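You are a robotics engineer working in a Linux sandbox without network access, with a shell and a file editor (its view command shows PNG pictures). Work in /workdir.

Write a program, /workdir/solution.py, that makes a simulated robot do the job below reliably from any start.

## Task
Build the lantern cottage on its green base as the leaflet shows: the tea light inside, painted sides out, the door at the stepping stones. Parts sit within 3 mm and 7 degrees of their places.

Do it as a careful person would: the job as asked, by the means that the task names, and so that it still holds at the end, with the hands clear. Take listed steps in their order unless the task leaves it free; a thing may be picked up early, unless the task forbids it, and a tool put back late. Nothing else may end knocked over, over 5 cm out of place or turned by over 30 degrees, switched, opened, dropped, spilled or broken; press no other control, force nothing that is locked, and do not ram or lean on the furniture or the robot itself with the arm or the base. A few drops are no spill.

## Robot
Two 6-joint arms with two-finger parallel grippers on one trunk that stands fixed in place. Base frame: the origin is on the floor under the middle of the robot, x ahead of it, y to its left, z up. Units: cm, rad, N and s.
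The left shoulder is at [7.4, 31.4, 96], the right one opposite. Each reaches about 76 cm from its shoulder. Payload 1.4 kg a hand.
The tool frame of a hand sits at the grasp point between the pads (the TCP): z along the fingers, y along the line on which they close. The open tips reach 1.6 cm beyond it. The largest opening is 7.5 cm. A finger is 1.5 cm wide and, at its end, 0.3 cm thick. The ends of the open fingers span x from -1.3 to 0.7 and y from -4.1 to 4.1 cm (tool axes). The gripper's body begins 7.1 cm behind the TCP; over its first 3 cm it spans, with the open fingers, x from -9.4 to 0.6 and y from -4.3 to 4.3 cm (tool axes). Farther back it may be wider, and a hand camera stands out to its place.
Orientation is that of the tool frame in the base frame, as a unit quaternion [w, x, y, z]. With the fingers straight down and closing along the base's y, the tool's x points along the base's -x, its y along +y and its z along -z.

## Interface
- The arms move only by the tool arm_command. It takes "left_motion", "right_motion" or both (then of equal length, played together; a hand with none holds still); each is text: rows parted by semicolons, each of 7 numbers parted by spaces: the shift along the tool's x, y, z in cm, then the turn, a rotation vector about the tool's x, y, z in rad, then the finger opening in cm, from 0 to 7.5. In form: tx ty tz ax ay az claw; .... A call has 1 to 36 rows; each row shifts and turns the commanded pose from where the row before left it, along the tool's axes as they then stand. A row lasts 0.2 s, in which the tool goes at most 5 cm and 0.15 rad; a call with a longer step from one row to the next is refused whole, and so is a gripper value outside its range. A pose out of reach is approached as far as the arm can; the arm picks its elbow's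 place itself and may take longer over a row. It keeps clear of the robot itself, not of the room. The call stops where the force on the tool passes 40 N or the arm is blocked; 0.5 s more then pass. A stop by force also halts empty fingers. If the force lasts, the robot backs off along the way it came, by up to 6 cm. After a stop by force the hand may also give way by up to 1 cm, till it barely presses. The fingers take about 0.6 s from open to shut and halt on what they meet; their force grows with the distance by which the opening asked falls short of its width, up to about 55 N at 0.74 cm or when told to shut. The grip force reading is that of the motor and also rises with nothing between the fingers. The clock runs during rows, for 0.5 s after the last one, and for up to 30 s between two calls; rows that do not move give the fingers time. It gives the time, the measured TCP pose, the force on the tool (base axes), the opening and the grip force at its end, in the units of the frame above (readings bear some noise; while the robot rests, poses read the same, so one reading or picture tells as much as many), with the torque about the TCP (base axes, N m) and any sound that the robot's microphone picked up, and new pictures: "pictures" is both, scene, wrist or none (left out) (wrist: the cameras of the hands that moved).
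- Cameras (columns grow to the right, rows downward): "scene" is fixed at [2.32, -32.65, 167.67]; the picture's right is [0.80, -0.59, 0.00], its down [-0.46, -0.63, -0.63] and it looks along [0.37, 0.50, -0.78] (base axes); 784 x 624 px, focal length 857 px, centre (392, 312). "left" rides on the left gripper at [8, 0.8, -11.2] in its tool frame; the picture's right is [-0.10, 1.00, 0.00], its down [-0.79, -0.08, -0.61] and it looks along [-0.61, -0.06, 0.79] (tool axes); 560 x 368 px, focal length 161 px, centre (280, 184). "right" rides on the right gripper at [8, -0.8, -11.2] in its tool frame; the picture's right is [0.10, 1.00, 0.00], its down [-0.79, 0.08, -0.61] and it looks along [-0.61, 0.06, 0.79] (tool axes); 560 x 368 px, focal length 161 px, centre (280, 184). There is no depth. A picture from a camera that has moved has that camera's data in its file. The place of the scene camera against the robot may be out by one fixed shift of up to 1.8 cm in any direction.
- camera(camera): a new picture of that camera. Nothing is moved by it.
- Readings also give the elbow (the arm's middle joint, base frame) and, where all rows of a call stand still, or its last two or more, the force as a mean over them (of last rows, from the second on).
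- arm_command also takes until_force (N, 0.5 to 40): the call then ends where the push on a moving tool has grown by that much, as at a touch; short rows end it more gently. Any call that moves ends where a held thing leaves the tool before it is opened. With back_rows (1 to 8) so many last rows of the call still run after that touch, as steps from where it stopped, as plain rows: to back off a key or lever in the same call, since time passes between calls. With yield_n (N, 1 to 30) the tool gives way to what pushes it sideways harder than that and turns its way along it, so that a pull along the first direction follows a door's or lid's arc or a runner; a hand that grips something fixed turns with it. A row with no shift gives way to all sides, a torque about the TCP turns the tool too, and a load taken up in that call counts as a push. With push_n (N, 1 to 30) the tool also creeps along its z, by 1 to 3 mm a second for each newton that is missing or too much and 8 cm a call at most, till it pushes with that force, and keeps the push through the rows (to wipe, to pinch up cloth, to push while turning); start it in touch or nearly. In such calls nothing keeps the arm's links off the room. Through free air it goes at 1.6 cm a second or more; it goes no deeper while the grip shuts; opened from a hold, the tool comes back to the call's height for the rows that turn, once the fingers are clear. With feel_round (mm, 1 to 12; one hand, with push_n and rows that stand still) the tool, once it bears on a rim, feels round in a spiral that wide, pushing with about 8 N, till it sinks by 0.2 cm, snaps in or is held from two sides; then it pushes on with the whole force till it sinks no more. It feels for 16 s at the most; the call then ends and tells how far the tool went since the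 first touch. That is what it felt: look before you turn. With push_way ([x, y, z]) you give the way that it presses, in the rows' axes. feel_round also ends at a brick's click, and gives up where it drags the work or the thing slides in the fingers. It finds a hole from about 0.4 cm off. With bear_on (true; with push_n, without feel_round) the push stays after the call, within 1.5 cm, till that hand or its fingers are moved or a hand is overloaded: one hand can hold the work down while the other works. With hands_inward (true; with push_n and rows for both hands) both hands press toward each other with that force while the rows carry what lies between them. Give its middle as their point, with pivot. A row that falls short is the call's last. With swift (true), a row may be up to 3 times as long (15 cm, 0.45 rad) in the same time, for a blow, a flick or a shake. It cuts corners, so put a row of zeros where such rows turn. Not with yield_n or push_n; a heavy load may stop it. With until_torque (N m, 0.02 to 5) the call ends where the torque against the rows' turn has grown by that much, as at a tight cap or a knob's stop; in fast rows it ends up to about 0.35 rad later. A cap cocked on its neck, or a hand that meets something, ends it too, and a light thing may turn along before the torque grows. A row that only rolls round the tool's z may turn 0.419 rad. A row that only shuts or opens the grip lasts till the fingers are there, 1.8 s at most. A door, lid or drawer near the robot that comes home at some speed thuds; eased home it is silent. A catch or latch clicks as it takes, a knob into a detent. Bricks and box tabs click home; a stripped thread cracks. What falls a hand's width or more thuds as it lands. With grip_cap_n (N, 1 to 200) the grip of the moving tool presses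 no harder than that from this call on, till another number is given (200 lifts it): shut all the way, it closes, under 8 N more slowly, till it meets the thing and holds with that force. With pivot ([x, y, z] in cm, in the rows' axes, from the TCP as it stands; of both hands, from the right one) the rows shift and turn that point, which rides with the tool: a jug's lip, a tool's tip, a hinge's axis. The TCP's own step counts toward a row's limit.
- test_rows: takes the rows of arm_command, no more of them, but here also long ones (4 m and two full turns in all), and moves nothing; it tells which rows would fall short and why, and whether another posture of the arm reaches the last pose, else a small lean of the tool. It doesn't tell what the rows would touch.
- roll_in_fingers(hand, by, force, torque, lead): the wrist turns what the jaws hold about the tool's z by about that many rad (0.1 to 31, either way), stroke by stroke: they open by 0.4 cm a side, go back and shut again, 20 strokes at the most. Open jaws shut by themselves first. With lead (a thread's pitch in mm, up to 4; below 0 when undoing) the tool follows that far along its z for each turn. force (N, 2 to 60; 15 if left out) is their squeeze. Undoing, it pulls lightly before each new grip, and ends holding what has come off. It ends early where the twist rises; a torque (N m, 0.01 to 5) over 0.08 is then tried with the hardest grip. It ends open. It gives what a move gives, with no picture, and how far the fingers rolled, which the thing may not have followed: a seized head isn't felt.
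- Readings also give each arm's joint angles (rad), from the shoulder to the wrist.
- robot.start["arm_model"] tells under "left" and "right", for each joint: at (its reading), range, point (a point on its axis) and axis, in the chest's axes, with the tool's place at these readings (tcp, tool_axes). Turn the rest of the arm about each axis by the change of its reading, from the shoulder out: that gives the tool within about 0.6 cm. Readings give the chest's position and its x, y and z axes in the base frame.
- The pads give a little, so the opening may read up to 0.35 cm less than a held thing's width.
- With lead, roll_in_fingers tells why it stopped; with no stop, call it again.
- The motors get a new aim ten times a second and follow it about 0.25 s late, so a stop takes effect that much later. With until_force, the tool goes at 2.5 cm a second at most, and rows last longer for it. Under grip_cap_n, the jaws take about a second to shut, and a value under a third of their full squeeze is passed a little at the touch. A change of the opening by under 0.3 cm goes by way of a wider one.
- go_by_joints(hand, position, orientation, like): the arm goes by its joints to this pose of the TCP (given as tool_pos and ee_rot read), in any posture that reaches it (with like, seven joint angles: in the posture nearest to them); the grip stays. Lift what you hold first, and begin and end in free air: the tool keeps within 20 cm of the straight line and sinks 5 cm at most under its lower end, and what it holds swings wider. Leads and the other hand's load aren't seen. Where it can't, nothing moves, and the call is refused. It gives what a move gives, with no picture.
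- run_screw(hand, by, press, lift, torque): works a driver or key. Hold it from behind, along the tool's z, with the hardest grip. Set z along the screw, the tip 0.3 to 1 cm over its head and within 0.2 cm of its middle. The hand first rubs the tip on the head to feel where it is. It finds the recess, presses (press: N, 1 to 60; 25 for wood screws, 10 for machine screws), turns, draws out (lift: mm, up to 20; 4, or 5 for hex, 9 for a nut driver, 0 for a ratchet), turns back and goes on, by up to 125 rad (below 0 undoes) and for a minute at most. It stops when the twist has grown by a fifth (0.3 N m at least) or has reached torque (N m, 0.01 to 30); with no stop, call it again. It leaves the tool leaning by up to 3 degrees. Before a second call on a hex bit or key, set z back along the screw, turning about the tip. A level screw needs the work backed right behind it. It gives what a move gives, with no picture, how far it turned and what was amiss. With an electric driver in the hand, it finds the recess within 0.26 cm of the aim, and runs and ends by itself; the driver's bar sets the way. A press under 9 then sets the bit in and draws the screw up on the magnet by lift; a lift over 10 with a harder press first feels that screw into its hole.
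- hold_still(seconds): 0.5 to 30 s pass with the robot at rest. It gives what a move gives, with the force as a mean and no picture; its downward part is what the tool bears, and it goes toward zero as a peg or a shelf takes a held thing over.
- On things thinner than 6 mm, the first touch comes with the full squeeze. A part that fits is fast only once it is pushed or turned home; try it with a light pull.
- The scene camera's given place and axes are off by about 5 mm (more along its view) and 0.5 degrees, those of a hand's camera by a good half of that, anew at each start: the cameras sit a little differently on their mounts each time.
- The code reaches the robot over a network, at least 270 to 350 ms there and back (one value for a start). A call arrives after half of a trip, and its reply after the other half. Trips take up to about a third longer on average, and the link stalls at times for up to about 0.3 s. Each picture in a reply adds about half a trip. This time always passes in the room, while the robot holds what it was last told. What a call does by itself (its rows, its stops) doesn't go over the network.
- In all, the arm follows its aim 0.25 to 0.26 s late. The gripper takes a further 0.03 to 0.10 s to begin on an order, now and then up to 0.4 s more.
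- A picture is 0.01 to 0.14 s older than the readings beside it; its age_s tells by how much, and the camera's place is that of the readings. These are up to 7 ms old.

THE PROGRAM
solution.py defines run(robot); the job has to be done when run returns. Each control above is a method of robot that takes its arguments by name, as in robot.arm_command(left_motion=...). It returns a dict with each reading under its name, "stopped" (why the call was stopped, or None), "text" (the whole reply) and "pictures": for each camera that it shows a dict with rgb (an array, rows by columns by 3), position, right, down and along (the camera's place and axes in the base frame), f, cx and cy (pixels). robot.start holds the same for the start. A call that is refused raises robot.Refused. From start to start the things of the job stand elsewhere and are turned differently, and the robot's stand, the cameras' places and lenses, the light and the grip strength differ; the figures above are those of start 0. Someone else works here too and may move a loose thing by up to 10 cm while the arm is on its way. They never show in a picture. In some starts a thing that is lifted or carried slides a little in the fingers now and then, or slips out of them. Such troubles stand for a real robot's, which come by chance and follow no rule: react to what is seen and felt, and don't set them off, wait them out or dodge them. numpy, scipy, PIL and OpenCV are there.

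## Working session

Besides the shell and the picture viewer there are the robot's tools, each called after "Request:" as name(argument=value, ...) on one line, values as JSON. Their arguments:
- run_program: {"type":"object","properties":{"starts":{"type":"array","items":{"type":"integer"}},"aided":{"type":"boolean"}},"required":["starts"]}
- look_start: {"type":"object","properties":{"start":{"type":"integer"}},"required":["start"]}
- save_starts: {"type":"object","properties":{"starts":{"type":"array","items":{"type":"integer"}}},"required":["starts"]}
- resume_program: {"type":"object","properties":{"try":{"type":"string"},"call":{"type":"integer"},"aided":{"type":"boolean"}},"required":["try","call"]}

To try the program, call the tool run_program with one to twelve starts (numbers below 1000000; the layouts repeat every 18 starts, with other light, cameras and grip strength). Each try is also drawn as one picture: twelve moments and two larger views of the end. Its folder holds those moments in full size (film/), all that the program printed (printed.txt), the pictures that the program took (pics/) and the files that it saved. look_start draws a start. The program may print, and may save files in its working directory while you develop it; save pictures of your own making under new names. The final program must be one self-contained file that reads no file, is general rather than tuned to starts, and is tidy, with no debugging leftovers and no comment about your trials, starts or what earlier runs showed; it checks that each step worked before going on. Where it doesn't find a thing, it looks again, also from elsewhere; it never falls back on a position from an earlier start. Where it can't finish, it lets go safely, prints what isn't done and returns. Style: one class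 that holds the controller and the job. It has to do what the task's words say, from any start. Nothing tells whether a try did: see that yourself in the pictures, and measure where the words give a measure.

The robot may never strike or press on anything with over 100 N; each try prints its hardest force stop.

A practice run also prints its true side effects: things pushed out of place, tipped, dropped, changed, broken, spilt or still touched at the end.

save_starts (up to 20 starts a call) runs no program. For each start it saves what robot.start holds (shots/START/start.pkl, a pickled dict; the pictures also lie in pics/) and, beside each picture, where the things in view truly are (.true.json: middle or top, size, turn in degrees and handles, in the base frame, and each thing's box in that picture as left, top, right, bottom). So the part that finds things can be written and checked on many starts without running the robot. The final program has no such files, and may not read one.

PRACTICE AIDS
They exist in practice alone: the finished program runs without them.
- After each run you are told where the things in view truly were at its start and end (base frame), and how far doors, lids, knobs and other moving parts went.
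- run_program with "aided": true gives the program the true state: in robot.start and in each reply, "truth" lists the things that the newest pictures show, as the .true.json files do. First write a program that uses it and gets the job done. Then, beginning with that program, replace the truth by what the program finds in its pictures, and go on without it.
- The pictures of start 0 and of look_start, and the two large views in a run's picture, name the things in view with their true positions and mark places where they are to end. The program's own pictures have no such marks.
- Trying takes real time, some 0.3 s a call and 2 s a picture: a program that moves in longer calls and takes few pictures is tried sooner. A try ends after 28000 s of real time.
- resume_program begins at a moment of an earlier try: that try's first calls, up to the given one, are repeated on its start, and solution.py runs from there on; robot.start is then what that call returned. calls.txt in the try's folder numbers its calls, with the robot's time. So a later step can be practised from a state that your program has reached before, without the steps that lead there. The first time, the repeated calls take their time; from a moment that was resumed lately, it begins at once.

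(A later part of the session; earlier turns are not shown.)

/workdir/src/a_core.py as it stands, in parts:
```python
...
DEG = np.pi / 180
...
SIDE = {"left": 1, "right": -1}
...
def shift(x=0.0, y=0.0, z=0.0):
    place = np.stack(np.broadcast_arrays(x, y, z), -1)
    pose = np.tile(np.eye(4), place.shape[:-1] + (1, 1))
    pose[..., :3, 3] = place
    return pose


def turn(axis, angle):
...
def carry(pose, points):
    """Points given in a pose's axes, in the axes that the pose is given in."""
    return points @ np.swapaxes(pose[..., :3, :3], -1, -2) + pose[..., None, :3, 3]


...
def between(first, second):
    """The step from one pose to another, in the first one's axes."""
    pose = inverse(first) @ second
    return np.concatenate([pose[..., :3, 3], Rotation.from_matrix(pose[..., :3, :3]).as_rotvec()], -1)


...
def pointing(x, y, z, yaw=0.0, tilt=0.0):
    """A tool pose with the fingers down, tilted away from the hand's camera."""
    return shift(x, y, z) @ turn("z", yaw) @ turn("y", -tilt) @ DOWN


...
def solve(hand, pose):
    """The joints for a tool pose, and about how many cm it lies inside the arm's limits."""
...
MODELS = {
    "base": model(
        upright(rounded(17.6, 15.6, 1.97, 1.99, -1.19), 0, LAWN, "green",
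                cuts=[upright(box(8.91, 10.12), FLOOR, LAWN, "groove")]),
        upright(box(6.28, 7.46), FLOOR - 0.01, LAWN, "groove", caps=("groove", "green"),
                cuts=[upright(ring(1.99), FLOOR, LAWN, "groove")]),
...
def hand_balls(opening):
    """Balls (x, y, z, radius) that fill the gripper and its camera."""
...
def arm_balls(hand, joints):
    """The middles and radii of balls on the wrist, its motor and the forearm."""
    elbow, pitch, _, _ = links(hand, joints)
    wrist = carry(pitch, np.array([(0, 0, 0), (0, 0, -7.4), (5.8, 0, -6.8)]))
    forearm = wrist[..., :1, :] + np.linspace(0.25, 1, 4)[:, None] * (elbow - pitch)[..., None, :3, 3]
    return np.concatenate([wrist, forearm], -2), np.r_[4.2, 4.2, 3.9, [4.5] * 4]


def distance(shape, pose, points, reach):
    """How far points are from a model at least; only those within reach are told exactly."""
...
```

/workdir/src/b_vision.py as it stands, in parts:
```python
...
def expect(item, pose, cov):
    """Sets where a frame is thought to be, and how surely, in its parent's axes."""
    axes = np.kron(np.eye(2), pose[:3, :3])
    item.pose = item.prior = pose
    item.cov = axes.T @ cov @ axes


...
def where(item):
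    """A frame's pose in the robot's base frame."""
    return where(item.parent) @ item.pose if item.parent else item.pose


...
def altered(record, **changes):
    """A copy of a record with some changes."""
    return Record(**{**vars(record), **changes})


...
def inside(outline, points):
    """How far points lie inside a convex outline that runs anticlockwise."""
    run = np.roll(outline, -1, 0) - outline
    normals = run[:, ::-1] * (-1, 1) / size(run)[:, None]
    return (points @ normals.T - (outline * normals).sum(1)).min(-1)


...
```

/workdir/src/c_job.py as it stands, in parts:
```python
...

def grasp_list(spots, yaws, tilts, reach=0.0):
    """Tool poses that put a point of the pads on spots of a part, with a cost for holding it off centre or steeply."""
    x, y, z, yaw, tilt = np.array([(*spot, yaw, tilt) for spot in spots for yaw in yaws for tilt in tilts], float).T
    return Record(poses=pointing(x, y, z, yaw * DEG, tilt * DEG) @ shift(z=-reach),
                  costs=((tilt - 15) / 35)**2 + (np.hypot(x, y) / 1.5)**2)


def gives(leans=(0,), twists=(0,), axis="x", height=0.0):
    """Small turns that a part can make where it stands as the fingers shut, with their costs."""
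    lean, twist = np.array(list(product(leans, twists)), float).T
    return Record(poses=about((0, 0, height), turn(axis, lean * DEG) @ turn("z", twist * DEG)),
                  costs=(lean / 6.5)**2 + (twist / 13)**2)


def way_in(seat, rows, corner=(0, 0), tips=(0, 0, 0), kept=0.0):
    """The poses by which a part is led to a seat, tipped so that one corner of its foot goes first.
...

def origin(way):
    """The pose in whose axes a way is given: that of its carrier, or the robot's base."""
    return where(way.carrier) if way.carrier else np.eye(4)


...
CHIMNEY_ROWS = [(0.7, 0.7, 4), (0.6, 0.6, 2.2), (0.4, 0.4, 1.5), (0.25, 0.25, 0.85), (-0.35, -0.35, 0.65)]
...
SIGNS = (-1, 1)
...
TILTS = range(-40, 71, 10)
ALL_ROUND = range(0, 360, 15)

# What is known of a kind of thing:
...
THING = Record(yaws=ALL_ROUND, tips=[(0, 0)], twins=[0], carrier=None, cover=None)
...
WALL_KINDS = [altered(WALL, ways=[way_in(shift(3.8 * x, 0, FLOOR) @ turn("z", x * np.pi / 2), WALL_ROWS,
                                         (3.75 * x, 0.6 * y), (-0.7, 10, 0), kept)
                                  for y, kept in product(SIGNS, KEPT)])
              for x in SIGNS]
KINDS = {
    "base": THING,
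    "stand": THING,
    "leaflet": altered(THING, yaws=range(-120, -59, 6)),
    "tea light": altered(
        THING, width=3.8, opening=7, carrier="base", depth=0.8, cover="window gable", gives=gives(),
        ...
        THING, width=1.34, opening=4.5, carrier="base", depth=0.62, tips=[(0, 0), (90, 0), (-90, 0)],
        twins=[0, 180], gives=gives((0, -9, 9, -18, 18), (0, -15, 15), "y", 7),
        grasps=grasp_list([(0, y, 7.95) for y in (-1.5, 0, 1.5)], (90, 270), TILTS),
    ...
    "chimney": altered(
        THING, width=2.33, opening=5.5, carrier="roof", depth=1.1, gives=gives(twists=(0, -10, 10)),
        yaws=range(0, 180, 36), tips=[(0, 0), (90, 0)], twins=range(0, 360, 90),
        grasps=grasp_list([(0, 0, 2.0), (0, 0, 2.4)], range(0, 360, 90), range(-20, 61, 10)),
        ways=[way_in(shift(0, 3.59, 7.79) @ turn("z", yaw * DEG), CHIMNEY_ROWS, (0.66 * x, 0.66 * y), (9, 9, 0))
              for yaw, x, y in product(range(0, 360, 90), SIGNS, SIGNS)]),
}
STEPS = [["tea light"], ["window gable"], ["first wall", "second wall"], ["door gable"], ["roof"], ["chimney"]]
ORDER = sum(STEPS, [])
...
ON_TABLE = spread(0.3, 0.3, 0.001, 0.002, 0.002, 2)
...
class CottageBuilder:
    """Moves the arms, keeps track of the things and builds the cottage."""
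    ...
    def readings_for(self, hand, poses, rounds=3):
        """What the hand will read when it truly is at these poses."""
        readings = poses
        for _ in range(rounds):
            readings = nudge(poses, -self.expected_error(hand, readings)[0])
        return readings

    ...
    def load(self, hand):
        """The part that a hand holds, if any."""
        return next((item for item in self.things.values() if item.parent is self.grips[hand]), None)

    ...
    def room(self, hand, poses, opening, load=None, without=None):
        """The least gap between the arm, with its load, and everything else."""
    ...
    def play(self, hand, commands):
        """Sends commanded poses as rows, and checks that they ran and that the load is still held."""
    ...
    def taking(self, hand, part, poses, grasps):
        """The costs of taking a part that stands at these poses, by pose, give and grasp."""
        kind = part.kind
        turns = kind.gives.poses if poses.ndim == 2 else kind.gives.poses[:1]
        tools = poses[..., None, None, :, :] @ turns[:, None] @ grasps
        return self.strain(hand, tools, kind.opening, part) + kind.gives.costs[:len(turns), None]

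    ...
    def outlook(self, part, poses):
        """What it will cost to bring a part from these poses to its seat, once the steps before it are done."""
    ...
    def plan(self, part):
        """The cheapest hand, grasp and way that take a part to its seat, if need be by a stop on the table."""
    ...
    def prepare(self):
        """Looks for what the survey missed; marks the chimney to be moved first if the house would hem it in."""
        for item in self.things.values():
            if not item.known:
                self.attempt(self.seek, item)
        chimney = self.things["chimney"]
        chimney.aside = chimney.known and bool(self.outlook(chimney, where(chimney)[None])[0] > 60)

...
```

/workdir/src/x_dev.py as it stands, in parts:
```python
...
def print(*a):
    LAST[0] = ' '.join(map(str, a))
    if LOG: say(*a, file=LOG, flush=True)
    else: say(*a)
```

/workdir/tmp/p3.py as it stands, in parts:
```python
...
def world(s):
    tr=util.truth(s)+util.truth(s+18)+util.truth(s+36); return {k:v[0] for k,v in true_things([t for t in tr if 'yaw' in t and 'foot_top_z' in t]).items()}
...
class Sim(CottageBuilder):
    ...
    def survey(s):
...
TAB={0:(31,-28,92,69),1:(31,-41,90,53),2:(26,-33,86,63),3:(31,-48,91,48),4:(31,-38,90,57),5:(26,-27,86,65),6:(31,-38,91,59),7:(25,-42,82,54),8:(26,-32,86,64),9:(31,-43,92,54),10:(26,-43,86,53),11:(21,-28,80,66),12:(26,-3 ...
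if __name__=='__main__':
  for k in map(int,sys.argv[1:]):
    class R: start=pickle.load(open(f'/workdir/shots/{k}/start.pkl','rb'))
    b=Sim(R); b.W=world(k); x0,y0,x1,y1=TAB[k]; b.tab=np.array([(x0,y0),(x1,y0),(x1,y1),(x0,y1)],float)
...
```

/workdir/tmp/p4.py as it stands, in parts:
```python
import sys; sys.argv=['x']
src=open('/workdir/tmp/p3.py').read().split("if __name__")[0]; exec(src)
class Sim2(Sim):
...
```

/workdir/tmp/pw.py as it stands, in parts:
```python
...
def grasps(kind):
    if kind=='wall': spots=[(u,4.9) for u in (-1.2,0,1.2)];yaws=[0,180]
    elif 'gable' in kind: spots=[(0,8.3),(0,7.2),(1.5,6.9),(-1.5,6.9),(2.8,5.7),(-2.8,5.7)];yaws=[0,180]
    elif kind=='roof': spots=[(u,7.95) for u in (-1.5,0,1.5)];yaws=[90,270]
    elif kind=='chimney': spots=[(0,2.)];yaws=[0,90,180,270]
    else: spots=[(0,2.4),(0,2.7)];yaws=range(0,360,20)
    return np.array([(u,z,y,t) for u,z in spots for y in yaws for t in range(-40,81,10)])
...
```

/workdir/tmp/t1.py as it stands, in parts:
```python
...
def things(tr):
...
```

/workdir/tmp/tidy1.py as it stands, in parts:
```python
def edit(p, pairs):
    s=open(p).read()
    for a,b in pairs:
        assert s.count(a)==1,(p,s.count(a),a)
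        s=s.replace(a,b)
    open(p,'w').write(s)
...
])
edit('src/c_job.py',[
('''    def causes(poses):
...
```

View /workdir/runs/017_start36/film.png

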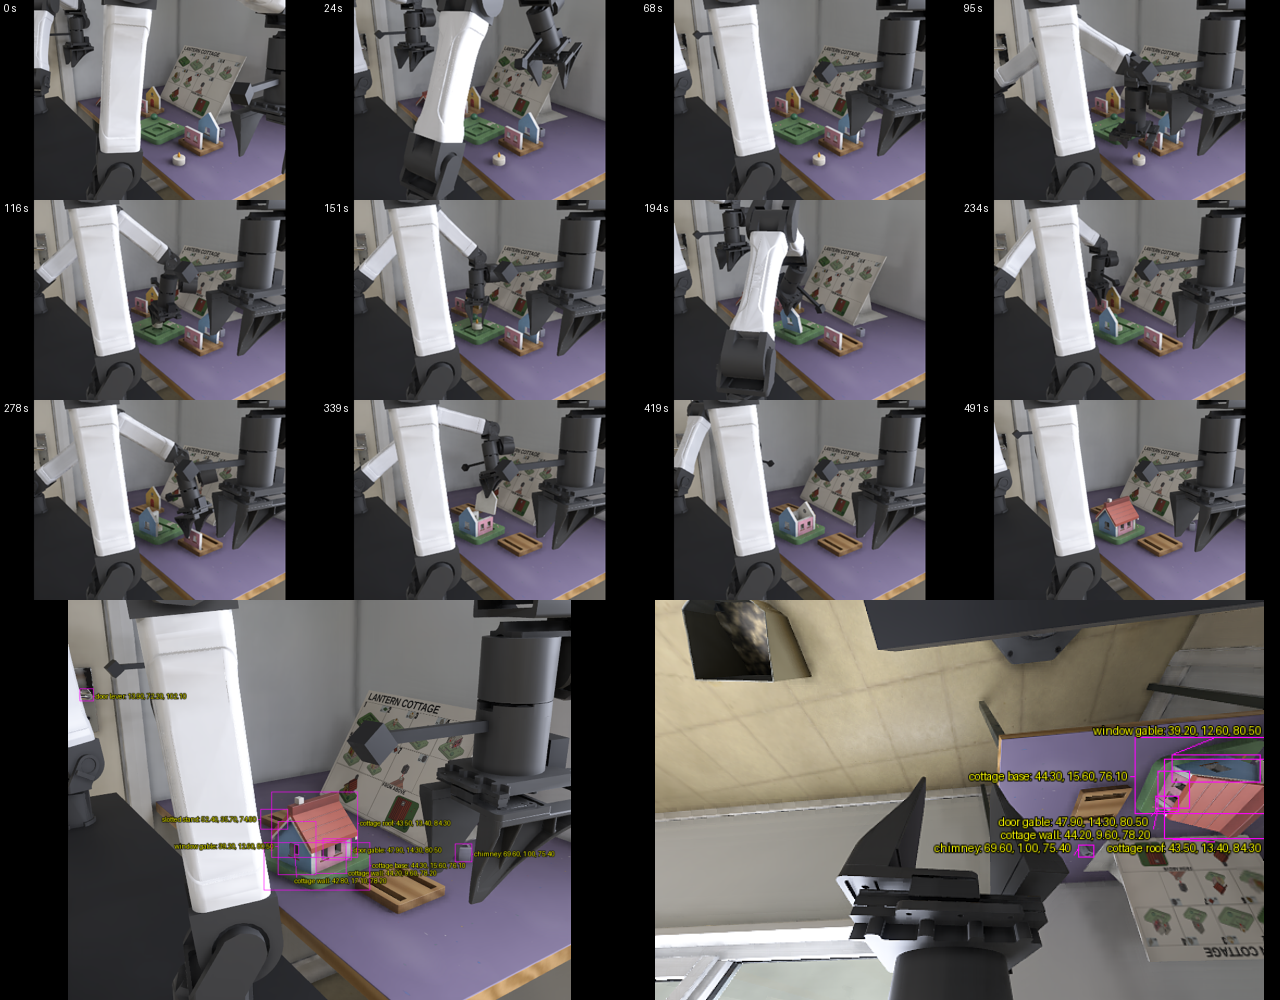

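```bash
cd /workdir && cat > tmp/signed.py <<'E'
import pickle,sys,glob,numpy as np
np.set_printoptions(precision=2,suppress=True,linewidth=200)
IDEAL={'door':[(0,-4.39,80.455,0)],'window':[(0,4.39,80.455,180)],'wall':[(3.8,0,78.21,90),(-3.8,0,78.21,-90)],'light':[(0,0,77.0,None)],'roof':[(0,0,84.25,0)],'chimney':[(0,3.59,89.0,'q')]}
ALL={}
for f in sorted(sum((glob.glob(f'runs/{a}*/log.pkl') for a in sys.argv[1:]),[])):
    log=pickle.load(open(f,'rb')); last={}; base=None
    for nm,kw,r in log:
        tr=r.get('truth') or []
        base=next((t for t in tr if 'base' in t['name']),base)
        if base is None: continue
        a=np.radians(base['yaw']); R=np.array([[np.cos(a),-np.sin(a)],[np.sin(a),np.cos(a)]]); o=np.array(base['centre'][:2])+R@(-1.99,1.19)
        for t in tr:
            k=next((k for k in IDEAL if k in t['name'] and 'foot_top_z' in t),None)
            if not k: continue
            p=(np.array(t['centre'][:2])-o)@R; I=min(IDEAL[k],key=lambda I:np.hypot(*(p-I[:2])))
            e=np.r_[p-I[:2],t['centre'][2]-I[2]]
            if np.linalg.norm(e)>1: continue
            last[k[:4]+('%+d'%np.sign(I[0]) if k=='wall' else '')]=e
    for k,v in last.items(): ALL.setdefault(k,[]).append(v)
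    if 'roof' in last and 'chim' in last: print(f[5:-8],'roof',last['roof'],'chim',last['chim'],'gables y %.2f %.2f'%(last['door'][1],last['wind'][1]))
for k,v in ALL.items(): v=np.array(v); print(k,len(v),'mean',v.mean(0),'sd',v.std(0),'min',v.min(0),'max',v.max(0))
E
python tmp/signed.py 015 017; python - <<'E'
import pickle
log=pickle.load(open('/workdir/runs/017_start26/log.pkl','rb'))
for t in log[-1][2].get('truth') or log[-2][2].get('truth') or []: print(t)
E
```

```text
015_start11 roof [-0.01  0.09  0.05] chim [0.01 0.11 0.1 ] gables y 0.06 0.12
015_start13 roof [-0.04  0.12  0.05] chim [-0.05  0.23  0.  ] gables y 0.00 0.04
015_start17 roof [-0.03  0.05  0.05] chim [-0.08  0.08  0.  ] gables y -0.07 0.07
015_start26 roof [-0.05  0.11  0.05] chim [-0.14  0.16  0.  ] gables y 0.04 0.16
015_start28 roof [-0.04 -0.02  0.05] chim [ 0.08 -0.08  0.  ] gables y 0.09 0.14
015_start29 roof [-0.01  0.09  0.05] chim [0.   0.01 0.1 ] gables y 0.07 0.12
015_start30 roof [-0.06  0.14  0.05] chim [-0.08  0.15  0.1 ] gables y 0.03 0.05
015_start31 roof [-0.04  0.12  0.05] chim [-0.06  0.13  0.1 ] gables y 0.00 0.03
015_start32 roof [-0.11  0.17  0.05] chim [-0.06  0.19  0.1 ] gables y 0.05 0.09
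015_start33 roof [ 0.07 -0.02  0.05] chim [ 0.11 -0.11  0.1 ] gables y -0.03 0.09
015_start34 roof [0.05 0.05 0.05] chim [0.01 0.14 0.1 ] gables y 0.09 0.10
015_start35 roof [-0.04 -0.05  0.05] chim [ 0.12 -0.04  0.  ] gables y -0.07 0.07
017_start26 roof [-0.11  0.26  0.05] chim [-0.15  0.22  0.1 ] gables y 0.09 0.11
017_start32 roof [-0.1  -0.03  0.05] chim [-0.14 -0.12  0.1 ] gables y -0.05 0.09
017_start37 roof [-0.05  0.22  0.05] chim [0.01 0.22 0.  ] gables y 0.12 0.14
017_start38 roof [-0.05 -0.16  0.05] chim [-0.07 -0.15  0.  ] gables y 0.03 0.05
017_start39 roof [ 0.   -0.01  0.05] chim [-0.01 -0.11  0.1 ] gables y -0.06 0.03
017_start40 roof [-0.03  0.05  0.05] chim [-0.07  0.18  0.1 ] gables y 0.03 0.07
017_start41 roof [ 0.01 -0.06  0.05] chim [-0.03 -0.14  0.  ] gables y 0.04 0.05
017_start42 roof [-0.01 -0.09  0.05] chim [ 0.04 -0.13  0.1 ] gables y 0.04 -0.02
017_start44 roof [-0.13  0.16  0.05] chim [-0.04  0.3   0.  ] gables y 0.09 0.11
017_start45 roof [0.06 0.11 0.05] chim [0.04 0.13 0.1 ] gables y -0.00 0.03
017_start46 roof [ 0.06 -0.04  0.05] chim [ 0.08 -0.08  0.  ] gables y -0.10 0.13
ligh 24 mean [0.   0.01 0.  ] sd [0.09 0.09 0.  ] min [-0.15 -0.16  0.  ] max [0.11 0.16 0.  ]
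wind 24 mean [-0.01  0.08  0.05] sd [0.07 0.05 0.  ] min [-0.12 -0.02  0.05] max [0.15 0.16 0.05]
wall-1 24 mean [-0.01  0.11 -0.01] sd [0.04 0.05 0.  ] min [-0.08  0.01 -0.01] max [ 0.07  0.21 -0.01]
wall+1 24 mean [-0.02  0.1  -0.01] sd [0.04 0.05 0.  ] min [-0.1  -0.01 -0.01] max [ 0.03  0.17 -0.01]
door 24 mean [-0.03  0.02  0.05] sd [0.06 0.06 0.  ] min [-0.12 -0.1   0.05] max [0.11 0.12 0.05]
roof 24 mean [-0.03  0.05  0.05] sd [0.05 0.1  0.  ] min [-0.13 -0.16  0.05] max [0.07 0.26 0.05]
chim 23 mean [-0.02  0.06  0.06] sd [0.07 0.14 0.05] min [-0.15 -0.15  0.  ] max [0.12 0.3  0.1 ]
{'name': 'cottage base', 'centre': [47.6, 10.0, 76.1], 'size': [17.6, 15.6, 4.3], 'yaw': -171.0, 'tilt': 0, 'foot_top_z': [74.0, 78.3]}
{'name': 'door gable', 'centre': [49.2, 13.4, 80.5], 'size': [8.8, 1.2, 10.6], 'yaw': -171.0, 'tilt': 0, 'foot_top_z': [75.2, 85.8]}
{'name': 'cottage wall', 'centre': [53.5, 9.6, 78.2], 'size': [7.5, 1.2, 6.1], 'yaw': 99.0, 'tilt': 0, 'foot_top_z': [75.2, 81.3]}
{'name': 'window gable', 'centre': [50.5, 4.7, 80.5], 'size': [8.8, 1.2, 10.6], 'yaw': 9.0, 'tilt': 0, 'foot_top_z': [75.2, 85.8]}
{'name': 'cottage wall', 'centre': [46.0, 8.4, 78.2], 'size': [7.5, 1.2, 6.1], 'yaw': -81.0, 'tilt': 0, 'foot_top_z': [75.2, 81.3]}
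{'name': 'cottage roof', 'centre': [49.9, 8.9, 84.3], 'size': [10.8, 11.6, 8.9], 'yaw': -171.0, 'tilt': 0, 'foot_top_z': [79.8, 88.8]}
{'name': 'chimney', 'centre': [50.5, 5.4, 89.1], 'size': [2.3, 2.3, 2.8], 'yaw': 9.0, 'tilt': 0, 'foot_top_z': [87.7, 90.5]}
{'name': 'electric tea light', 'centre': [49.7, 9.0, 77.0], 'size': [3.8, 3.8, 3.7], 'yaw': 109.0, 'tilt': 0, 'foot_top_z': [75.2, 78.9]}
{'name': 'slotted stand', 'centre': [55.1, 31.4, 74.8], 'size': [11.0, 11.0, 1.6], 'yaw': -87.0, 'tilt': 0, 'foot_top_z': [74.0, 75.6]}
{'name': 'slotted stand', 'centre': [49.1, -7.7, 74.8], 'size': [11.0, 11.0, 1.6], 'yaw': -96.0, 'tilt': 0, 'foot_top_z': [74.0, 75.6]}
```

```bash
cd /workdir && sed -n 1,40p tmp/rp.py; ls shots | head -70 | tr '\n' ' '; ls shots/0 shots/0/pics; python -c "
import json,glob
for f in glob.glob('/workdir/shots/0/pics/*true.json')[:1]: print(open(f).read()[:1500])"
```

```text
"""replay perception over a logged run: rp.py [-s SRC] [-x 'python stmt'] RUN..."""
import sys,pickle,types,re,os,time
import numpy as np
args=sys.argv[1:]; src='/workdir/src'; extra=''; verbose=False
while args[0][0]=='-':
    if args[0]=='-s': src=args[1]; args=args[2:]
    elif args[0]=='-x': extra=args[1]; args=args[2:]
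    elif args[0]=='-v': verbose=True; args=args[1:]
S=types.ModuleType('solution'); sys.modules['solution']=S
exec(compile(''.join(open(f'{src}/{f}.py').read() for f in ('a_core','b_vision','c_job'))+'\n'+extra,'sol','exec'),S.__dict__)
globals().update({k:v for k,v in vars(S).items() if not k.startswith('__')})
np.set_printoptions(precision=2,suppress=True,linewidth=200)
UN=np.array([1,1,1,1/DEG,1/DEG,1/DEG])
def truth_of(tr,item):
    key=item.name.split()[-1] if 'wall' in item.name or 'stand' in item.name else item.name
    c=[t for t in tr or [] if key in t['name'] and 'foot_top_z' in t]
    return min(c,key=lambda t:size(np.array(t['centre'])-where(item)[:3,3])) if c else None
dev=open('/workdir/src/x_dev.py').read(); exec(dev[dev.index('def draw'):dev.index('def six')])
PICS=os.environ.get('PICS','').split()
class Fake:
    def camera(s,camera): return s.next
class B(S.CottageBuilder):
    def check_grip(s,part,views):
        s.dbg=[]; g=part.parent; old=g.prior; fresh=g.cov[0,0]>IN_FINGERS[0,0]*2; super().check_grip(part,views); d=between(old,g.prior)
        if (size(d)>1e-6 and not fresh) or size(d*(1,0,1,0,8,0))>0.3: s.ev.append('SLID%s %s'%('f'*int(fresh),(d*UN)[[0,2,4]]))
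        if s.dbg:
            k=1+int(np.argmax([x[0] for x in s.dbg[1:]])); gain=s.dbg[k][0]-s.dbg[0][0]
            if gain>-2: s.ev.append('gain %.1f h%d votes %.1f>%.1f share %.2f>%.2f %s'%(gain,k,s.dbg[0][1],s.dbg[k][1],s.dbg[0][2],s.dbg[k][2],(s.dbg[k][3]*UN)[[0,2,4]] if gain<0 else ''))
    def find(s,item,views,*a,**k):
        old=where(item); best=super().find(item,views,*a,**k)
        s.ev.append('find %s %s'%(item.name,'none' if not best else (offset(old,where(item))*UN)[[0,1,2,5]])); return best
    def follow(s,item,views):
        was=item.placed; ok=super().follow(item,views)
        if was!=item.placed: s.ev.append('PLACED %s %s %s %s'%(item.name,item.placed,'lost'*item.lost,between(item.kind.ways[0].seat,item.pose)*UN))
        return ok
def replay(run):
    log=pickle.load(open(f'/workdir/runs/{run}/log.pkl','rb')); snaps,_=pickle.load(open(f'/workdir/runs/{run}/snaps.pkl','rb'))
    robot=Fake(); robot.start=log[0][2]; b=B(robot); rows=[]; out=[]
    st=snaps[0][2][0]; b.table=st['table']
    for h in SIDE:
0 1 10 11 12 13 14 15 16 17 18 19 2 20 21 22 23 24 25 26 27 28 29 3 30 31 32 33 34 35 36 37 38 39 4 40 41 42 43 44 45 46 47 48 49 5 50 51 52 53 6 7 8 9 shots/0:
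pics
start.pkl

shots/0/pics:
000_left.json
000_left.png
000_left.true.json
000_right.json
000_right.png
000_right.true.json
000_scene.json
000_scene.png
000_scene.true.json
{"time_s": 0.0, "things": [{"name": "cottage base", "centre": [44.3, 15.6, 76.1], "size": [17.6, 15.6, 4.3], "yaw": 101.0, "tilt": 0, "foot_top_z": [74.0, 78.3], "box": [343, 294, 511, 438]}, {"name": "door gable", "centre": [56.1, 36.3, 80.0], "size": [8.8, 1.2, 10.6], "yaw": -80.0, "tilt": 0, "foot_top_z": [74.7, 85.3], "box": [378, 178, 428, 247]}, {"name": "cottage wall", "centre": [49.2, 35.1, 77.7], "size": [7.5, 1.2, 6.1], "yaw": -80.0, "tilt": 0, "foot_top_z": [74.7, 80.8], "box": [347, 214, 391, 272]}, {"name": "window gable", "centre": [54.5, -2.1, 80.0], "size": [8.8, 1.2, 10.6], "yaw": -87.0, "tilt": 0, "foot_top_z": [74.7, 85.3], "box": [549, 363, 617, 440]}, {"name": "cottage wall", "centre": [47.5, -2.4, 77.7], "size": [7.5, 1.2, 6.1], "yaw": -87.0, "tilt": 0, "foot_top_z": [74.7, 80.8], "box": [513, 398, 571, 470]}, {"name": "cottage roof", "centre": [43.2, 53.2, 78.5], "size": [10.8, 11.6, 8.9], "yaw": -67.0, "tilt": 0, "foot_top_z": [74.0, 82.9], "box": [217, 147, 320, 246]}, {"name": "chimney", "centre": [62.2, -0.5, 75.4], "size": [2.3, 2.3, 2.8], "yaw": 0.0, "tilt": 0, "foot_top_z": [74.0, 76.8], "box": [600, 358, 627, 391]}, {"name": "electric tea light", "centre": [38.0, -7.1, 75.8], "size": [3.8, 3.8, 3.7], "yaw": 29.0, "tilt": 0, "foot_top_z": [74.0, 77.7], "box": [488, 500, 522, 537]}, {"name": "slotted stand", "centre": [52.6, 35.7, 74.8], "size": [11.0, 11.0, 1.6], "yaw": -80.0, "tilt": 0, "foot_top_z": [74.0, 75.6], "box": [334, 209, 438, 288]}, {
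```

```bash
cd /workdir && cat > tmp/roofy.py <<'E'
import pickle,sys,glob,numpy as np,re
np.set_printoptions(precision=2,suppress=True,linewidth=200)
for f in sorted(sum((glob.glob(f'runs/{a}*/log.pkl') for a in sys.argv[1:]),[])):
    log=pickle.load(open(f,'rb')); base=None; out=[]; prev=None
    txt=open(f[:-7]+'dev.txt').read(); marks={int(m[3]):m[1][:4]+m[2] for m in re.finditer(r'PLACE (roof|chimney) \w+ way (\d+) c(\d+)',txt)}
    for i,(nm,kw,r) in enumerate(log):
        if i in marks: out.append('<'+marks[i]+'>')
        tr=r.get('truth') or []
        base=next((t for t in tr if 'base' in t['name']),base)
        if base is None: continue
        a=np.radians(base['yaw']); R=np.array([[np.cos(a),-np.sin(a)],[np.sin(a),np.cos(a)]]); o=np.array(base['centre'][:2])+R@(-1.99,1.19)
        for t in tr:
            if 'roof' in t['name'] and abs(t['centre'][2]-84.3)<.25:
                p=(np.array(t['centre'][:2])-o)@R
                if np.hypot(*p)<1 and (prev is None or abs(p[1]-prev)>.03): out.append('c%d:%.2f'%(i,p[1])); prev=p[1]
    print(f[5:-8],*out)
E
python tmp/roofy.py 015 017
```

```text
015_start11 <roof0> c187:-0.01 <chim9> c207:0.19 c209:0.09
015_start13 <roof0> <roof0> c284:0.02 <chim9> <chim11> c314:0.22 c319:0.12
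015_start17 <roof0> c172:-0.05 <chim4> c192:0.05
015_start26 <roof0> c353:-0.01 <chim2> c373:0.11
015_start28 <roof0> c218:0.08 <chim12> c239:-0.02
015_start29 <roof0> c162:-0.01 <chim2> c183:0.09 <chim0>
015_start30 <roof0> c156:-0.06 <chim9> c176:0.04 c178:0.14
015_start31 <roof0> c186:0.02 c188:0.12 <chim14> c210:0.22 c213:0.12
015_start32 <roof0> c198:0.07 <chim2> c220:0.17
015_start33 <roof0> c207:0.18 <chim12> c229:-0.02
015_start34 <roof0> c169:-0.08 c171:-0.04 <chim9> c189:0.05
015_start35 <roof0> c188:-0.05 c190:0.05 <chim1> c208:-0.05 c211:-0.15 c213:-0.05
017_start26 <roof0> c184:0.04 <chim9> c204:0.24
017_start32 <roof0> c217:0.07 <chim13> c239:-0.13 c240:-0.03
017_start36 <roof0> c202:-0.00
017_start37 <roof0> c218:0.24 <chim14> c240:0.34 c242:0.43 c246:0.53 c249:0.43 c250:0.12 <chim15> c258:0.53 c262:0.12 <chim2> <chim0> c308:0.32 c313:0.22
017_start38 <roof0> c145:-0.06 <chim13> c168:-0.16
017_start39 <roof0> <roof0> c254:0.08 <chim3> c277:-0.01
017_start40 <roof0> c216:-0.05 <chim14> c238:0.25 c240:0.15 c243:0.05 <chim9> c282:0.25 c284:0.05
017_start41 <roof0> <roof0> c194:0.04 <chim7> c215:-0.06
017_start42 <roof0> c190:-0.10 <chim7>
017_start44 <roof0> c175:0.14 <chim13> <chim15> c209:0.26 c211:0.36 c214:0.16
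017_start45 <roof0> c186:0.11 <chim9> c209:0.21 c211:0.11
017_start46 <roof0> c193:-0.04 c195:0.06 <chim12> c214:-0.14 c217:-0.04
```

```bash
cd /workdir && cat > tmp/snap.py <<'E'
"""load(RUN, LOOK=-1) -> builder with the state before that look"""
import sys,pickle,types,numpy as np
S=types.ModuleType('solution'); sys.modules['solution']=S
exec(compile(''.join(open(f'/workdir/src/{f}.py').read() for f in ('a_core','b_vision','c_job')),'sol','exec'),S.__dict__)
globals().update({k:v for k,v in vars(S).items() if not k.startswith('__')})
np.set_printoptions(precision=2,suppress=True,linewidth=200)
def kind_of(n): return 'stand' if 'stand' in n else 'wall' if 'wall' in n else n
def load(run,look=-1):
    log=pickle.load(open(f'/workdir/runs/{run}/log.pkl','rb')); snaps,_=pickle.load(open(f'/workdir/runs/{run}/snaps.pkl','rb'))
    class R: start=log[0][2]
    b=CottageBuilder(R); sn=snaps[-1] if look<0 else next(s for s in snaps if s[0]==look)
    vars(b).update(sn[2][0])
    for n,it in b.things.items():
        it.shape=MODELS[kind_of(n)]
        if 'wall' in n: it.kind=WALL_KINDS[int(it.kind.ways[0].seat[0,3]>0)]
        else: it.kind=KINDS[kind_of(n)]
    b.log=log; b.snaps=snaps
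    return b
E
cat > tmp/q1.py <<'E'
exec(open('/workdir/tmp/snap.py').read())
b=load('017_start36')
c=b.things['chimney']; expect(c,shift(69.9,1,74)@turn('z',-33*DEG),ON_TABLE)
for n,it in b.things.items(): print(n,where(it)[:3,3],np.degrees(np.arctan2(*where(it)[1::-1,0])).round())
g=c.kind.grasps
for hand in SIDE:
    P=where(c)@g.poses
    sl=solve(hand,b.readings_for(hand,P,1))[1]; sl2=solve(hand,shift(z=3.5)@b.readings_for(hand,P,1))[1]; room=b.room(hand,P,5.5,without=c)
    for i in np.argsort(-sl)[:8]:
        per={}
        for n,it in b.things.items():
            if it is c: continue
            balls=hand_balls(5.5); m,r=arm_balls(hand,solve(hand,P[i])[0]); pts=np.r_[carry(P[i],balls[:,:3]),m]; rr=np.r_[balls[:,3],r]
            d=distance(it.shape,where(it),pts,8)-rr
            if d.min()<1.5: per[n]=(d.min().round(1),d.argmin(),len(balls))
        print(hand,P[i][:3,2],'slack %.1f %.1f room %.1f'%(sl[i],sl2[i],room[i]),per)
E
python tmp/q1.py
```

```text
base [43.93 13.68 74.  ] 100.0
leaflet [77.27 27.73 73.67] -93.0
window gable's stand [50.8  -2.14 74.  ] -88.0
window gable [39.55 12.88 75.17] -79.0
first wall [44.61  9.94 75.17] 10.0
door gable's stand [52.96 35.76 74.  ] -80.0
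door gable [48.24 14.47 75.17] 100.0
second wall [43.24 17.42 75.17] -170.0
roof [43.97 13.71 79.75] 100.0
tea light [43.93 13.68 75.17] 70.0
chimney [69.9  1.  74. ] -33.0
left [ 0.73 -0.47 -0.5 ] slack 2.0 2.1 room -2.0 {'base': (np.float64(0.8), np.int64(19), 86), 'leaflet': (np.float64(-0.4), np.int64(75), 86)}
left [ 0.73 -0.47 -0.5 ] slack 2.0 2.1 room -2.4 {'base': (np.float64(0.8), np.int64(19), 86), 'leaflet': (np.float64(-0.5), np.int64(75), 86)}
left [ 0.64 -0.42 -0.64] slack -0.8 -0.9 room -0.2 {'base': (np.float64(0.8), np.int64(19), 86), 'leaflet': (np.float64(-0.2), np.int64(75), 86)}
left [ 0.64 -0.42 -0.64] slack -0.8 -0.9 room -0.2 {'base': (np.float64(0.8), np.int64(19), 86), 'leaflet': (np.float64(-0.2), np.int64(83), 86)}
left [ 0.54 -0.35 -0.77] slack -4.3 -4.5 room -0.4 {'leaflet': (np.float64(-0.4), np.int64(85), 86)}
left [ 0.54 -0.35 -0.77] slack -4.3 -4.5 room -0.2 {'leaflet': (np.float64(-0.2), np.int64(85), 86)}
left [ 0.42 -0.27 -0.87] slack -8.2 -8.5 room -0.0 {'leaflet': (np.float64(-0.0), np.int64(85), 86)}
left [ 0.42 -0.27 -0.87] slack -8.2 -8.5 room -0.0 {'leaflet': (np.float64(-0.0), np.int64(85), 86)}
right [ 0.47  0.73 -0.5 ] slack -1.1 -1.0 room -2.0 {}
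right [ 0.47  0.73 -0.5 ] slack -1.2 -1.0 room -2.4 {}
right [ 0.42  0.64 -0.64] slack -3.6 -3.7 room 0.6 {}
right [ 0.42  0.64 -0.64] slack -3.6 -3.6 room 0.2 {}
right [ 0.35  0.54 -0.77] slack -6.5 -6.7 room 0.6 {}
right [ 0.35  0.54 -0.77] slack -6.5 -6.7 room 1.0 {}
right [ 0.73 -0.47 -0.5 ] slack -6.8 -6.9 room -2.0 {'base': (np.float64(0.8), np.int64(19), 86), 'leaflet': (np.float64(-0.4), np.int64(75), 86)}
right [ 0.73 -0.47 -0.5 ] slack -6.8 -6.8 room -2.4 {'base': (np.float64(0.8), np.int64(19), 86), 'leaflet': (np.float64(-0.5), np.int64(75), 86)}
```

```bash
cd /workdir && ls runs | cut -c1-3 | uniq -c | tr '\n' ' '; cat > tmp/moves2.py <<'E'
import pickle,glob,numpy as np,sys
seen=set(); n=0
for f in sorted(sum((glob.glob(f'runs/{a}*/log.pkl') for a in sys.argv[1:]),[])):
    try: log=pickle.load(open(f,'rb'))
    except Exception: continue
    if len(log)<150: continue
    n+=1
    last={}; out=[]
    for i,(nm,kw,r) in enumerate(log):
        for t in r.get('truth') or []:
            if 'foot_top_z' not in t or 'wall' in t['name'] or 'stand' in t['name']: continue
            c=np.array(t['centre']); k=t['name']
            if k in last and np.linalg.norm((c-last[k][1])[:2])>2 and abs(c[2]-last[k][1][2])<.15 and c[2]<80.2:
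                j,c0,y0=last[k]; gr=[q for q in range(j,i) if log[q][0]=='arm_command' and float(next(v for a,v in log[q][1].items() if 'motion' in a).split()[-1])==0]
                if not any(np.linalg.norm(np.array(log[q][2][("left" if "left_motion" in log[q][1] else "right")+"_tool_pos"])-c0)<7 for q in gr): out.append('%s %s>%s by %.1f turn %d'%(t['name'].split()[-1],c0[:2],c[:2],np.linalg.norm(c-c0),(t['yaw']-y0+180)%360-180))
            last[k]=(i,c,t['yaw'])
    if out: print(f[6:-8].replace('start',''),' | '.join(out[:3]))
print(n,'runs')
E
python tmp/moves2.py 0
```

```text
      1 002       1 003       2 006       3 007      12 008      12 009       3 010       5 011       2 012       8 013      12 014      12 015       4 016      12 017 10_12 chimney [34.9  1.3]>[28.5  2.2] by 6.5 turn -9
11_0 chimney [62.2 -0.5]>[58.7  8.3] by 9.5 turn 11
11_2 base [44.1 12.8]>[50.8 13.7] by 6.8 turn 0
13_0 gable [56.4 -2. ]>[56.5 -5.8] by 3.8 turn -15
14_10 roof [44.1 38.9]>[35.8 42.6] by 9.1 turn 0
14_11 roof [32.6 37.1]>[38. 42.] by 7.3 turn 0
14_12 roof [44.5 52.9]>[38.8 56.6] by 6.8 turn -2
14_13 gable [ 40. -12.]>[ 36.7 -10.8] by 3.5 turn 46
14_17 gable [42.3 -1.9]>[37.4 -5. ] by 5.8 turn -28 | gable [42.2 -3.8]>[37.6 -5.9] by 5.1 turn 5
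15_29 roof [32.6 37.1]>[29.4 41.4] by 5.4 turn -2
15_33 roof [39.2 17.6]>[34.9 11.8] by 7.2 turn 0
15_34 light [31.9 -2.6]>[ 34.6 -11.2] by 9.0 turn -4
16_13 light [ 41.1 -15.1]>[ 34.8 -13.3] by 6.6 turn -4
16_29 roof [32.6 37.1]>[37.3 34.5] by 5.4 turn -2
17_36 chimney [62.2 -0.5]>[69.6  1. ] by 7.6 turn -33
17_37 roof [50.2 44.4]>[57.1 42. ] by 7.3 turn 3
17_40 chimney [42.1  5.2]>[40.1 11. ] by 6.1 turn 25
56 runs
```

```bash
cd /workdir && cat > tmp/mc.py <<'E'
# how often a moved thing can't be taken
import sys
sys.argv,args=sys.argv[:1],sys.argv[1:]
src=open('/workdir/tmp/p3.py').read(); exec(src[:src.index("if __name__")])
if args: exec(args[0])
rng=np.random.default_rng(1); tot={}
for k in range(18):
    class R: start=pickle.load(open(f'/workdir/shots/{k}/start.pkl','rb'))
    line=[]
    for name in ('tea light','roof','chimney'):
        b=Sim(R); b.W=world(k); x0,y0,x1,y1=TAB[k]; b.tab=np.array([(x0,y0),(x1,y0),(x1,y1),(x0,y1)],float)
        if 'leaflet' not in b.W: b.W['leaflet']=shift(76,b.W['base'][1,3],74)@turn('z',-np.pi/2)
        b.survey(); part=b.things[name]
        for n in ORDER[:ORDER.index(name)]:
            it=b.things[n]; it.parent=b.things['base']; it.pose=it.kind.ways[0].seat; it.placed=True
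        P0=part.pose; costs=[]; bad=[]
        while len(costs)<40:
            a=rng.uniform(0,7); d=rng.uniform(5,10); P=shift(d*np.cos(a),d*np.sin(a),0)@P0@turn('z',rng.normal(0,3 if name=='roof' else 20)*DEG)
            pts=carry(P,part.shape.outline)
            if inside(b.tab,pts[:,:2]).min()<1 or min(distance(o.shape,where(o),pts,8).min() for o in b.things.values() if o is not part)<1: 
                if rng.random()<.002: costs.append(0)
                continue
            part.pose=P
            c=min((b.taking(h,part,P,part.kind.grasps.poses)+part.kind.grasps.costs).min() for h in SIDE); costs.append(c)
            if c>85:
                near=min((distance(o.shape,where(o),pts,8).min(),o.name) for o in b.things.values() if o is not part)
                bad.append('(%.0f,%.0f %s %.0f)'%(*P[:2,3],near[1][:4],near[0]))
        costs=np.array(costs); tot.setdefault(name,[]).extend(costs)
        if bad: line.append('%s %d %s'%(name,len(bad),' '.join(bad[:3])))
    if line: print(k,' | '.join(line))
for n,c in tot.items(): c=np.array(c); print(n,'fail %.3f'%(c>85).mean(),'hard %.3f'%((c>15)&(c<=85)).mean())
E
time python tmp/mc.py
```

```text
0 chimney 24 (70,-6 leaf 8) (70,-5 leaf 8) (71,-5 leaf 8)
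4 roof 7 (68,40 leaf 2) (70,39 leaf 1) (70,42 leaf 5)
8 chimney 8 (60,11 base 2) (60,11 base 2) (55,0 base 1)
10 chimney 2 (61,-5 leaf 1) (57,-4 base 1)
tea light fail 0.000 hard 0.001
roof fail 0.010 hard 0.006
chimney fail 0.047 hard 0.003
real	0m48.341s
user	1m10.996s
sys	0m0.134s
```

```bash
cd /workdir && cat > tmp/ext1.py <<'E'
def more(kind,extra,cost):
    g=kind.grasps; kind.grasps=Record(poses=np.r_[g.poses,extra.poses],costs=np.r_[g.costs,extra.costs+cost])
more(KINDS['chimney'],grasp_list([(0,0,1.8)],range(0,360,90),(20,30,40,45,50,53,55),1.8),3)
E
cat > tmp/ext2.py <<'E'
exec(open('/workdir/tmp/ext1.py').read())
KINDS['chimney'].gives=gives(twists=(0,-10,10,-20,20)); KINDS['chimney'].opening=5
KINDS['roof'].gives=gives((0, -9, 9, -18, 18), (0, -15, 15,-25,25), "y", 7)
more(KINDS['roof'],grasp_list([(0, y, 7.95) for y in (-3, -4.5)], (90, 270), TILTS),0)
E
python tmp/mc.py "exec(open('/workdir/tmp/ext1.py').read())" > tmp/mc1.txt & python tmp/mc.py "exec(open('/workdir/tmp/ext2.py').read())" > tmp/mc2.txt; wait; cat tmp/mc1.txt tmp/mc2.txt
```

```text
0 chimney 14 (70,-6 leaf 8) (71,-5 leaf 8) (69,-2 leaf 8)
4 roof 7 (68,40 leaf 2) (70,39 leaf 1) (70,42 leaf 5)
8 chimney 8 (60,11 base 2) (60,11 base 2) (55,0 base 1)
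10 chimney 1 (57,-4 base 1)
tea light fail 0.000 hard 0.001
roof fail 0.010 hard 0.006
chimney fail 0.032 hard 0.007
0 chimney 12 (70,-6 leaf 8) (71,-5 leaf 8) (69,-2 leaf 8)
8 chimney 5 (60,11 base 2) (55,0 base 1) (59,11 base 1)
tea light fail 0.000 hard 0.001
roof fail 0.000 hard 0.001
chimney fail 0.024 hard 0.007
```

```bash
cd /workdir && sed -n 1,14p tmp/tidy1.py | cut -c1-160; cat > tmp/ol.py <<'E'
import sys
sys.argv,args=sys.argv[:1],sys.argv[1:]
src=open('/workdir/tmp/p3.py').read(); exec(src[:src.index("if __name__")])
if args: exec(args[0])
out=[]
for k in range(18):
    class R: start=pickle.load(open(f'/workdir/shots/{k}/start.pkl','rb'))
    b=Sim(R); b.W=world(k); x0,y0,x1,y1=TAB[k]; b.tab=np.array([(x0,y0),(x1,y0),(x1,y1),(x0,y1)],float)
    if 'leaflet' not in b.W: b.W['leaflet']=shift(76,b.W['base'][1,3],74)@turn('z',-np.pi/2)
    b.survey(); c=b.things['chimney']; o=b.outlook(c,where(c)[None])[0]
    for n in ORDER[:-1]:
        it=b.things[n]; it.parent=b.things['base']; it.pose=it.kind.ways[0].seat; it.placed=True
    p=b.plan(c); w=p.way
    push=(w.seat[:2,:2]@w.sides)[1] if w.carrier else 0
    out.append('%d: %.0f/%.1f %s%+d'%(k,o,p.cost,'w%s'%w.index,round(push)))
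print(' | '.join(out))
E
python tmp/ol.py & python tmp/ol.py "exec(open('/workdir/tmp/ext1.py').read())"; wait
```

```text
def edit(p, pairs):
    s=open(p).read()
    for a,b in pairs:
        assert s.count(a)==1,(p,s.count(a),a)
        s=s.replace(a,b)
    open(p,'w').write(s)
def doc(head, text):
    ind=' '*(len(head)-len(head.lstrip())+4)
    return (head+'\n', head+'\n'+ind+'"""'+text+'"""\n')

edit('src/a_core.py',[
('''its reading. Units are cm and rad; a pose is a 4 x 4 matrix, and most functions take stacks.
''','''its reading. A part is led to its seat with one corner first, pressed against the sides that guide
it, righted, and looked at again before the next one is fetched.
0: 16/5.5 w12-1 | 1: 2/2.1 w2+1 | 2: 1/1.4 w6-1 | 3: 1/1.0 w8-1 | 4: 146/6.7 wNone+0 | 5: 1/1.5 w14+1 | 6: 145/6.8 wNone+0 | 7: 1/0.6 w7-1 | 8: 124/118.4 w9+1 | 9: 2/1.7 w9+1 | 10: 2/1.1 w5+1 | 11: 1/0.5 w2+1 | 12: 0/0.5 w9+1 | 13: 1/0.7 w5+1 | 14: 1/0.9 w13-1 | 15: 0/0.4 w12-1 | 16: 1/0.9 w4+1 | 17: 1/0.7 w0+1
0: 5/4.7 w12-1 | 1: 2/2.1 w2+1 | 2: 1/1.4 w6-1 | 3: 1/1.0 w8-1 | 4: 123/6.7 wNone+0 | 5: 1/1.5 w14+1 | 6: 24/6.8 wNone+0 | 7: 1/0.6 w7-1 | 8: 124/118.4 w9+1 | 9: 2/1.7 w9+1 | 10: 2/1.1 w5+1 | 11: 1/0.5 w2+1 | 12: 0/0.5 w9+1 | 13: 1/0.7 w5+1 | 14: 1/0.9 w13-1 | 15: 0/0.4 w12-1 | 16: 1/0.9 w4+1 | 17: 1/0.7 w0+1
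```

```bash
cd /workdir && sed -n 1,6p tmp/tidy1.py > tmp/ed.py && cat > tmp/e1.py <<'E'
exec(open('/workdir/tmp/ed.py').read())
edit('src/c_job.py',[
('''def grasp_list(spots, yaws, tilts, reach=0.0):
    """Tool poses that put a point of the pads on spots of a part, with a cost for holding it off centre or steeply."""
    x, y, z, yaw, tilt = np.array([(*spot, yaw, tilt) for spot in spots for yaw in yaws for tilt in tilts], float).T
    return Record(poses=pointing(x, y, z, yaw * DEG, tilt * DEG) @ shift(z=-reach),
                  costs=((tilt - 15) / 35)**2 + (np.hypot(x, y) / 1.5)**2)
''','''def grasp_list(spots, yaws, tilts, reaches=0.0):
    """Tool poses that put spots of a part between the pads, each some reach beyond the TCP.

    It costs to hold the part steeply, off centre or by the very tips.
    """
    spots = np.c_[spots, np.broadcast_to(reaches, len(spots))]
    x, y, z, reach, yaw, tilt = np.array([(*spot, yaw, tilt) for spot, yaw, tilt in product(spots, yaws, tilts)]).T
    return Record(poses=pointing(x, y, z, yaw * DEG, tilt * DEG) @ shift(z=-reach),
                  costs=((tilt - 15) / 35)**2 + (np.hypot(x, y) / 1.5)**2 + (reach - reach.min())**2)
'''),
('''def origin(way):
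''','''def way_onto_peg(yaw, x, y):
    """A way for the chimney; it had better press the roof toward the door, where that has less play."""
    way = way_in(shift(0, 3.59, 7.79) @ turn("z", yaw * DEG), CHIMNEY_ROWS, (0.66 * x, 0.66 * y), (9, 9, 0))
    return altered(way, cost=3.0 * (way.seat[1, :2] @ way.sides > 0))


def origin(way):
'''),
('''        THING, width=2.33, opening=5.5, carrier="roof", depth=1.1, gives=gives(twists=(0, -10, 10)),
        yaws=range(0, 180, 36), tips=[(0, 0), (90, 0)], twins=range(0, 360, 90),
        grasps=grasp_list([(0, 0, 2.0), (0, 0, 2.4)], range(0, 360, 90), range(-20, 61, 10)),
        ways=[way_in(shift(0, 3.59, 7.79) @ turn("z", yaw * DEG), CHIMNEY_ROWS, (0.66 * x, 0.66 * y), (9, 9, 0))
              for yaw, x, y in product(range(0, 360, 90), SIGNS, SIGNS)]),
''','''        THING, width=2.33, opening=5, carrier="roof", depth=1.1, gives=gives(twists=range(-30, 31, 10)),
        yaws=range(0, 180, 36), tips=[(0, 0), (90, 0)], twins=SQUARE,
        grasps=grasp_list([(0, 0, 2.0), (0, 0, 2.4), (0, 0, 1.7)], SQUARE, [*range(-20, 51, 10), 53], (0, 0, 1.8)),
        ways=[way_onto_peg(*choice) for choice in product(SQUARE, SIGNS, SIGNS)]),
'''),
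('''ALL_ROUND = range(0, 360, 15)
''','''SQUARE = range(0, 360, 90)
ALL_ROUND = range(0, 360, 15)
'''),
('''(0, -15, 15), "y", 7)''','''(0, -15, 15, -25, 25), "y", 7)'''),
('''where(chimney)[None])[0] > 60)''','''where(chimney)[None])[0] > 20)'''),
('''gives(twists=range(-30, 31, 10))''','''gives(twists=(0, -10, 10, -20, 20, -30, 30))'''),
])
E
python tmp/e1.py; awk 'length>120' src/c_job.py; python tmp/ol.py & python tmp/mc.py; wait
```

```text
0: 7/5.5 w12-1 | 1: 4/3.6 w7-1 | 2: 1/1.4 w6-1 | 3: 1/1.0 w8-1 | 4: 136/8.3 wNone+0 | 5: 2/1.5 w10-1 | 6: 27/6.8 wNone+0 | 7: 1/0.6 w7-1 | 8: 127/117.3 w13-1 | 9: 3/2.6 w12-1 | 10: 2/1.1 w6-1 | 11: 1/0.6 w12-1 | 12: 1/0.5 w13-1 | 13: 2/1.6 w7-1 | 14: 1/0.9 w13-1 | 15: 0/0.4 w12-1 | 16: 1/0.9 w6-1 | 17: 1/0.7 w1-1
0 chimney 9 (68,3 leaf 2) (70,4 leaf 2) (70,4 leaf 2)
8 chimney 3 (60,11 base 2) (59,11 base 1) (60,11 base 2)
tea light fail 0.000 hard 0.001
roof fail 0.000 hard 0.001
chimney fail 0.017 hard 0.010
```

```bash
cd /workdir && cat > tmp/q1.py <<'E'
exec(open('/workdir/tmp/snap.py').read())
b=load('017_start36')
c=b.things['chimney']; expect(c,shift(69.9,1,74)@turn('z',-33*DEG),ON_TABLE)
p=b.plan(c); print(p.cost,p.hand,p.grasp,p.way.index,between(np.eye(4),p.give)[3:]/DEG)
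P=where(c)@p.give@p.grasp; print(b.room(p.hand,P,5,without=c),solve(p.hand,b.readings_for(p.hand,P[None]))[1])
E
python tmp/q1.py; for r in 26 37 40; do echo == $r; grep -n -B6 -A8 "PLACED.*False" runs/017_start$r/dev.txt | grep -o "look [0-9]*" | sed -n '1p;$p' | tr '\n' ' '; done
```

```text
30.124755032462122 left [[-0.64  0.    0.77 -1.38]
 [ 0.    1.    0.    0.  ]
 [-0.77  0.   -0.64  2.86]
 [ 0.    0.    0.    1.  ]] 8 [0. 0. 0.]
0.3036415002935269 [0.52]
== 26
look 31 look 35 == 37
look 107 look 114 == 40
look 97 look 104 
```

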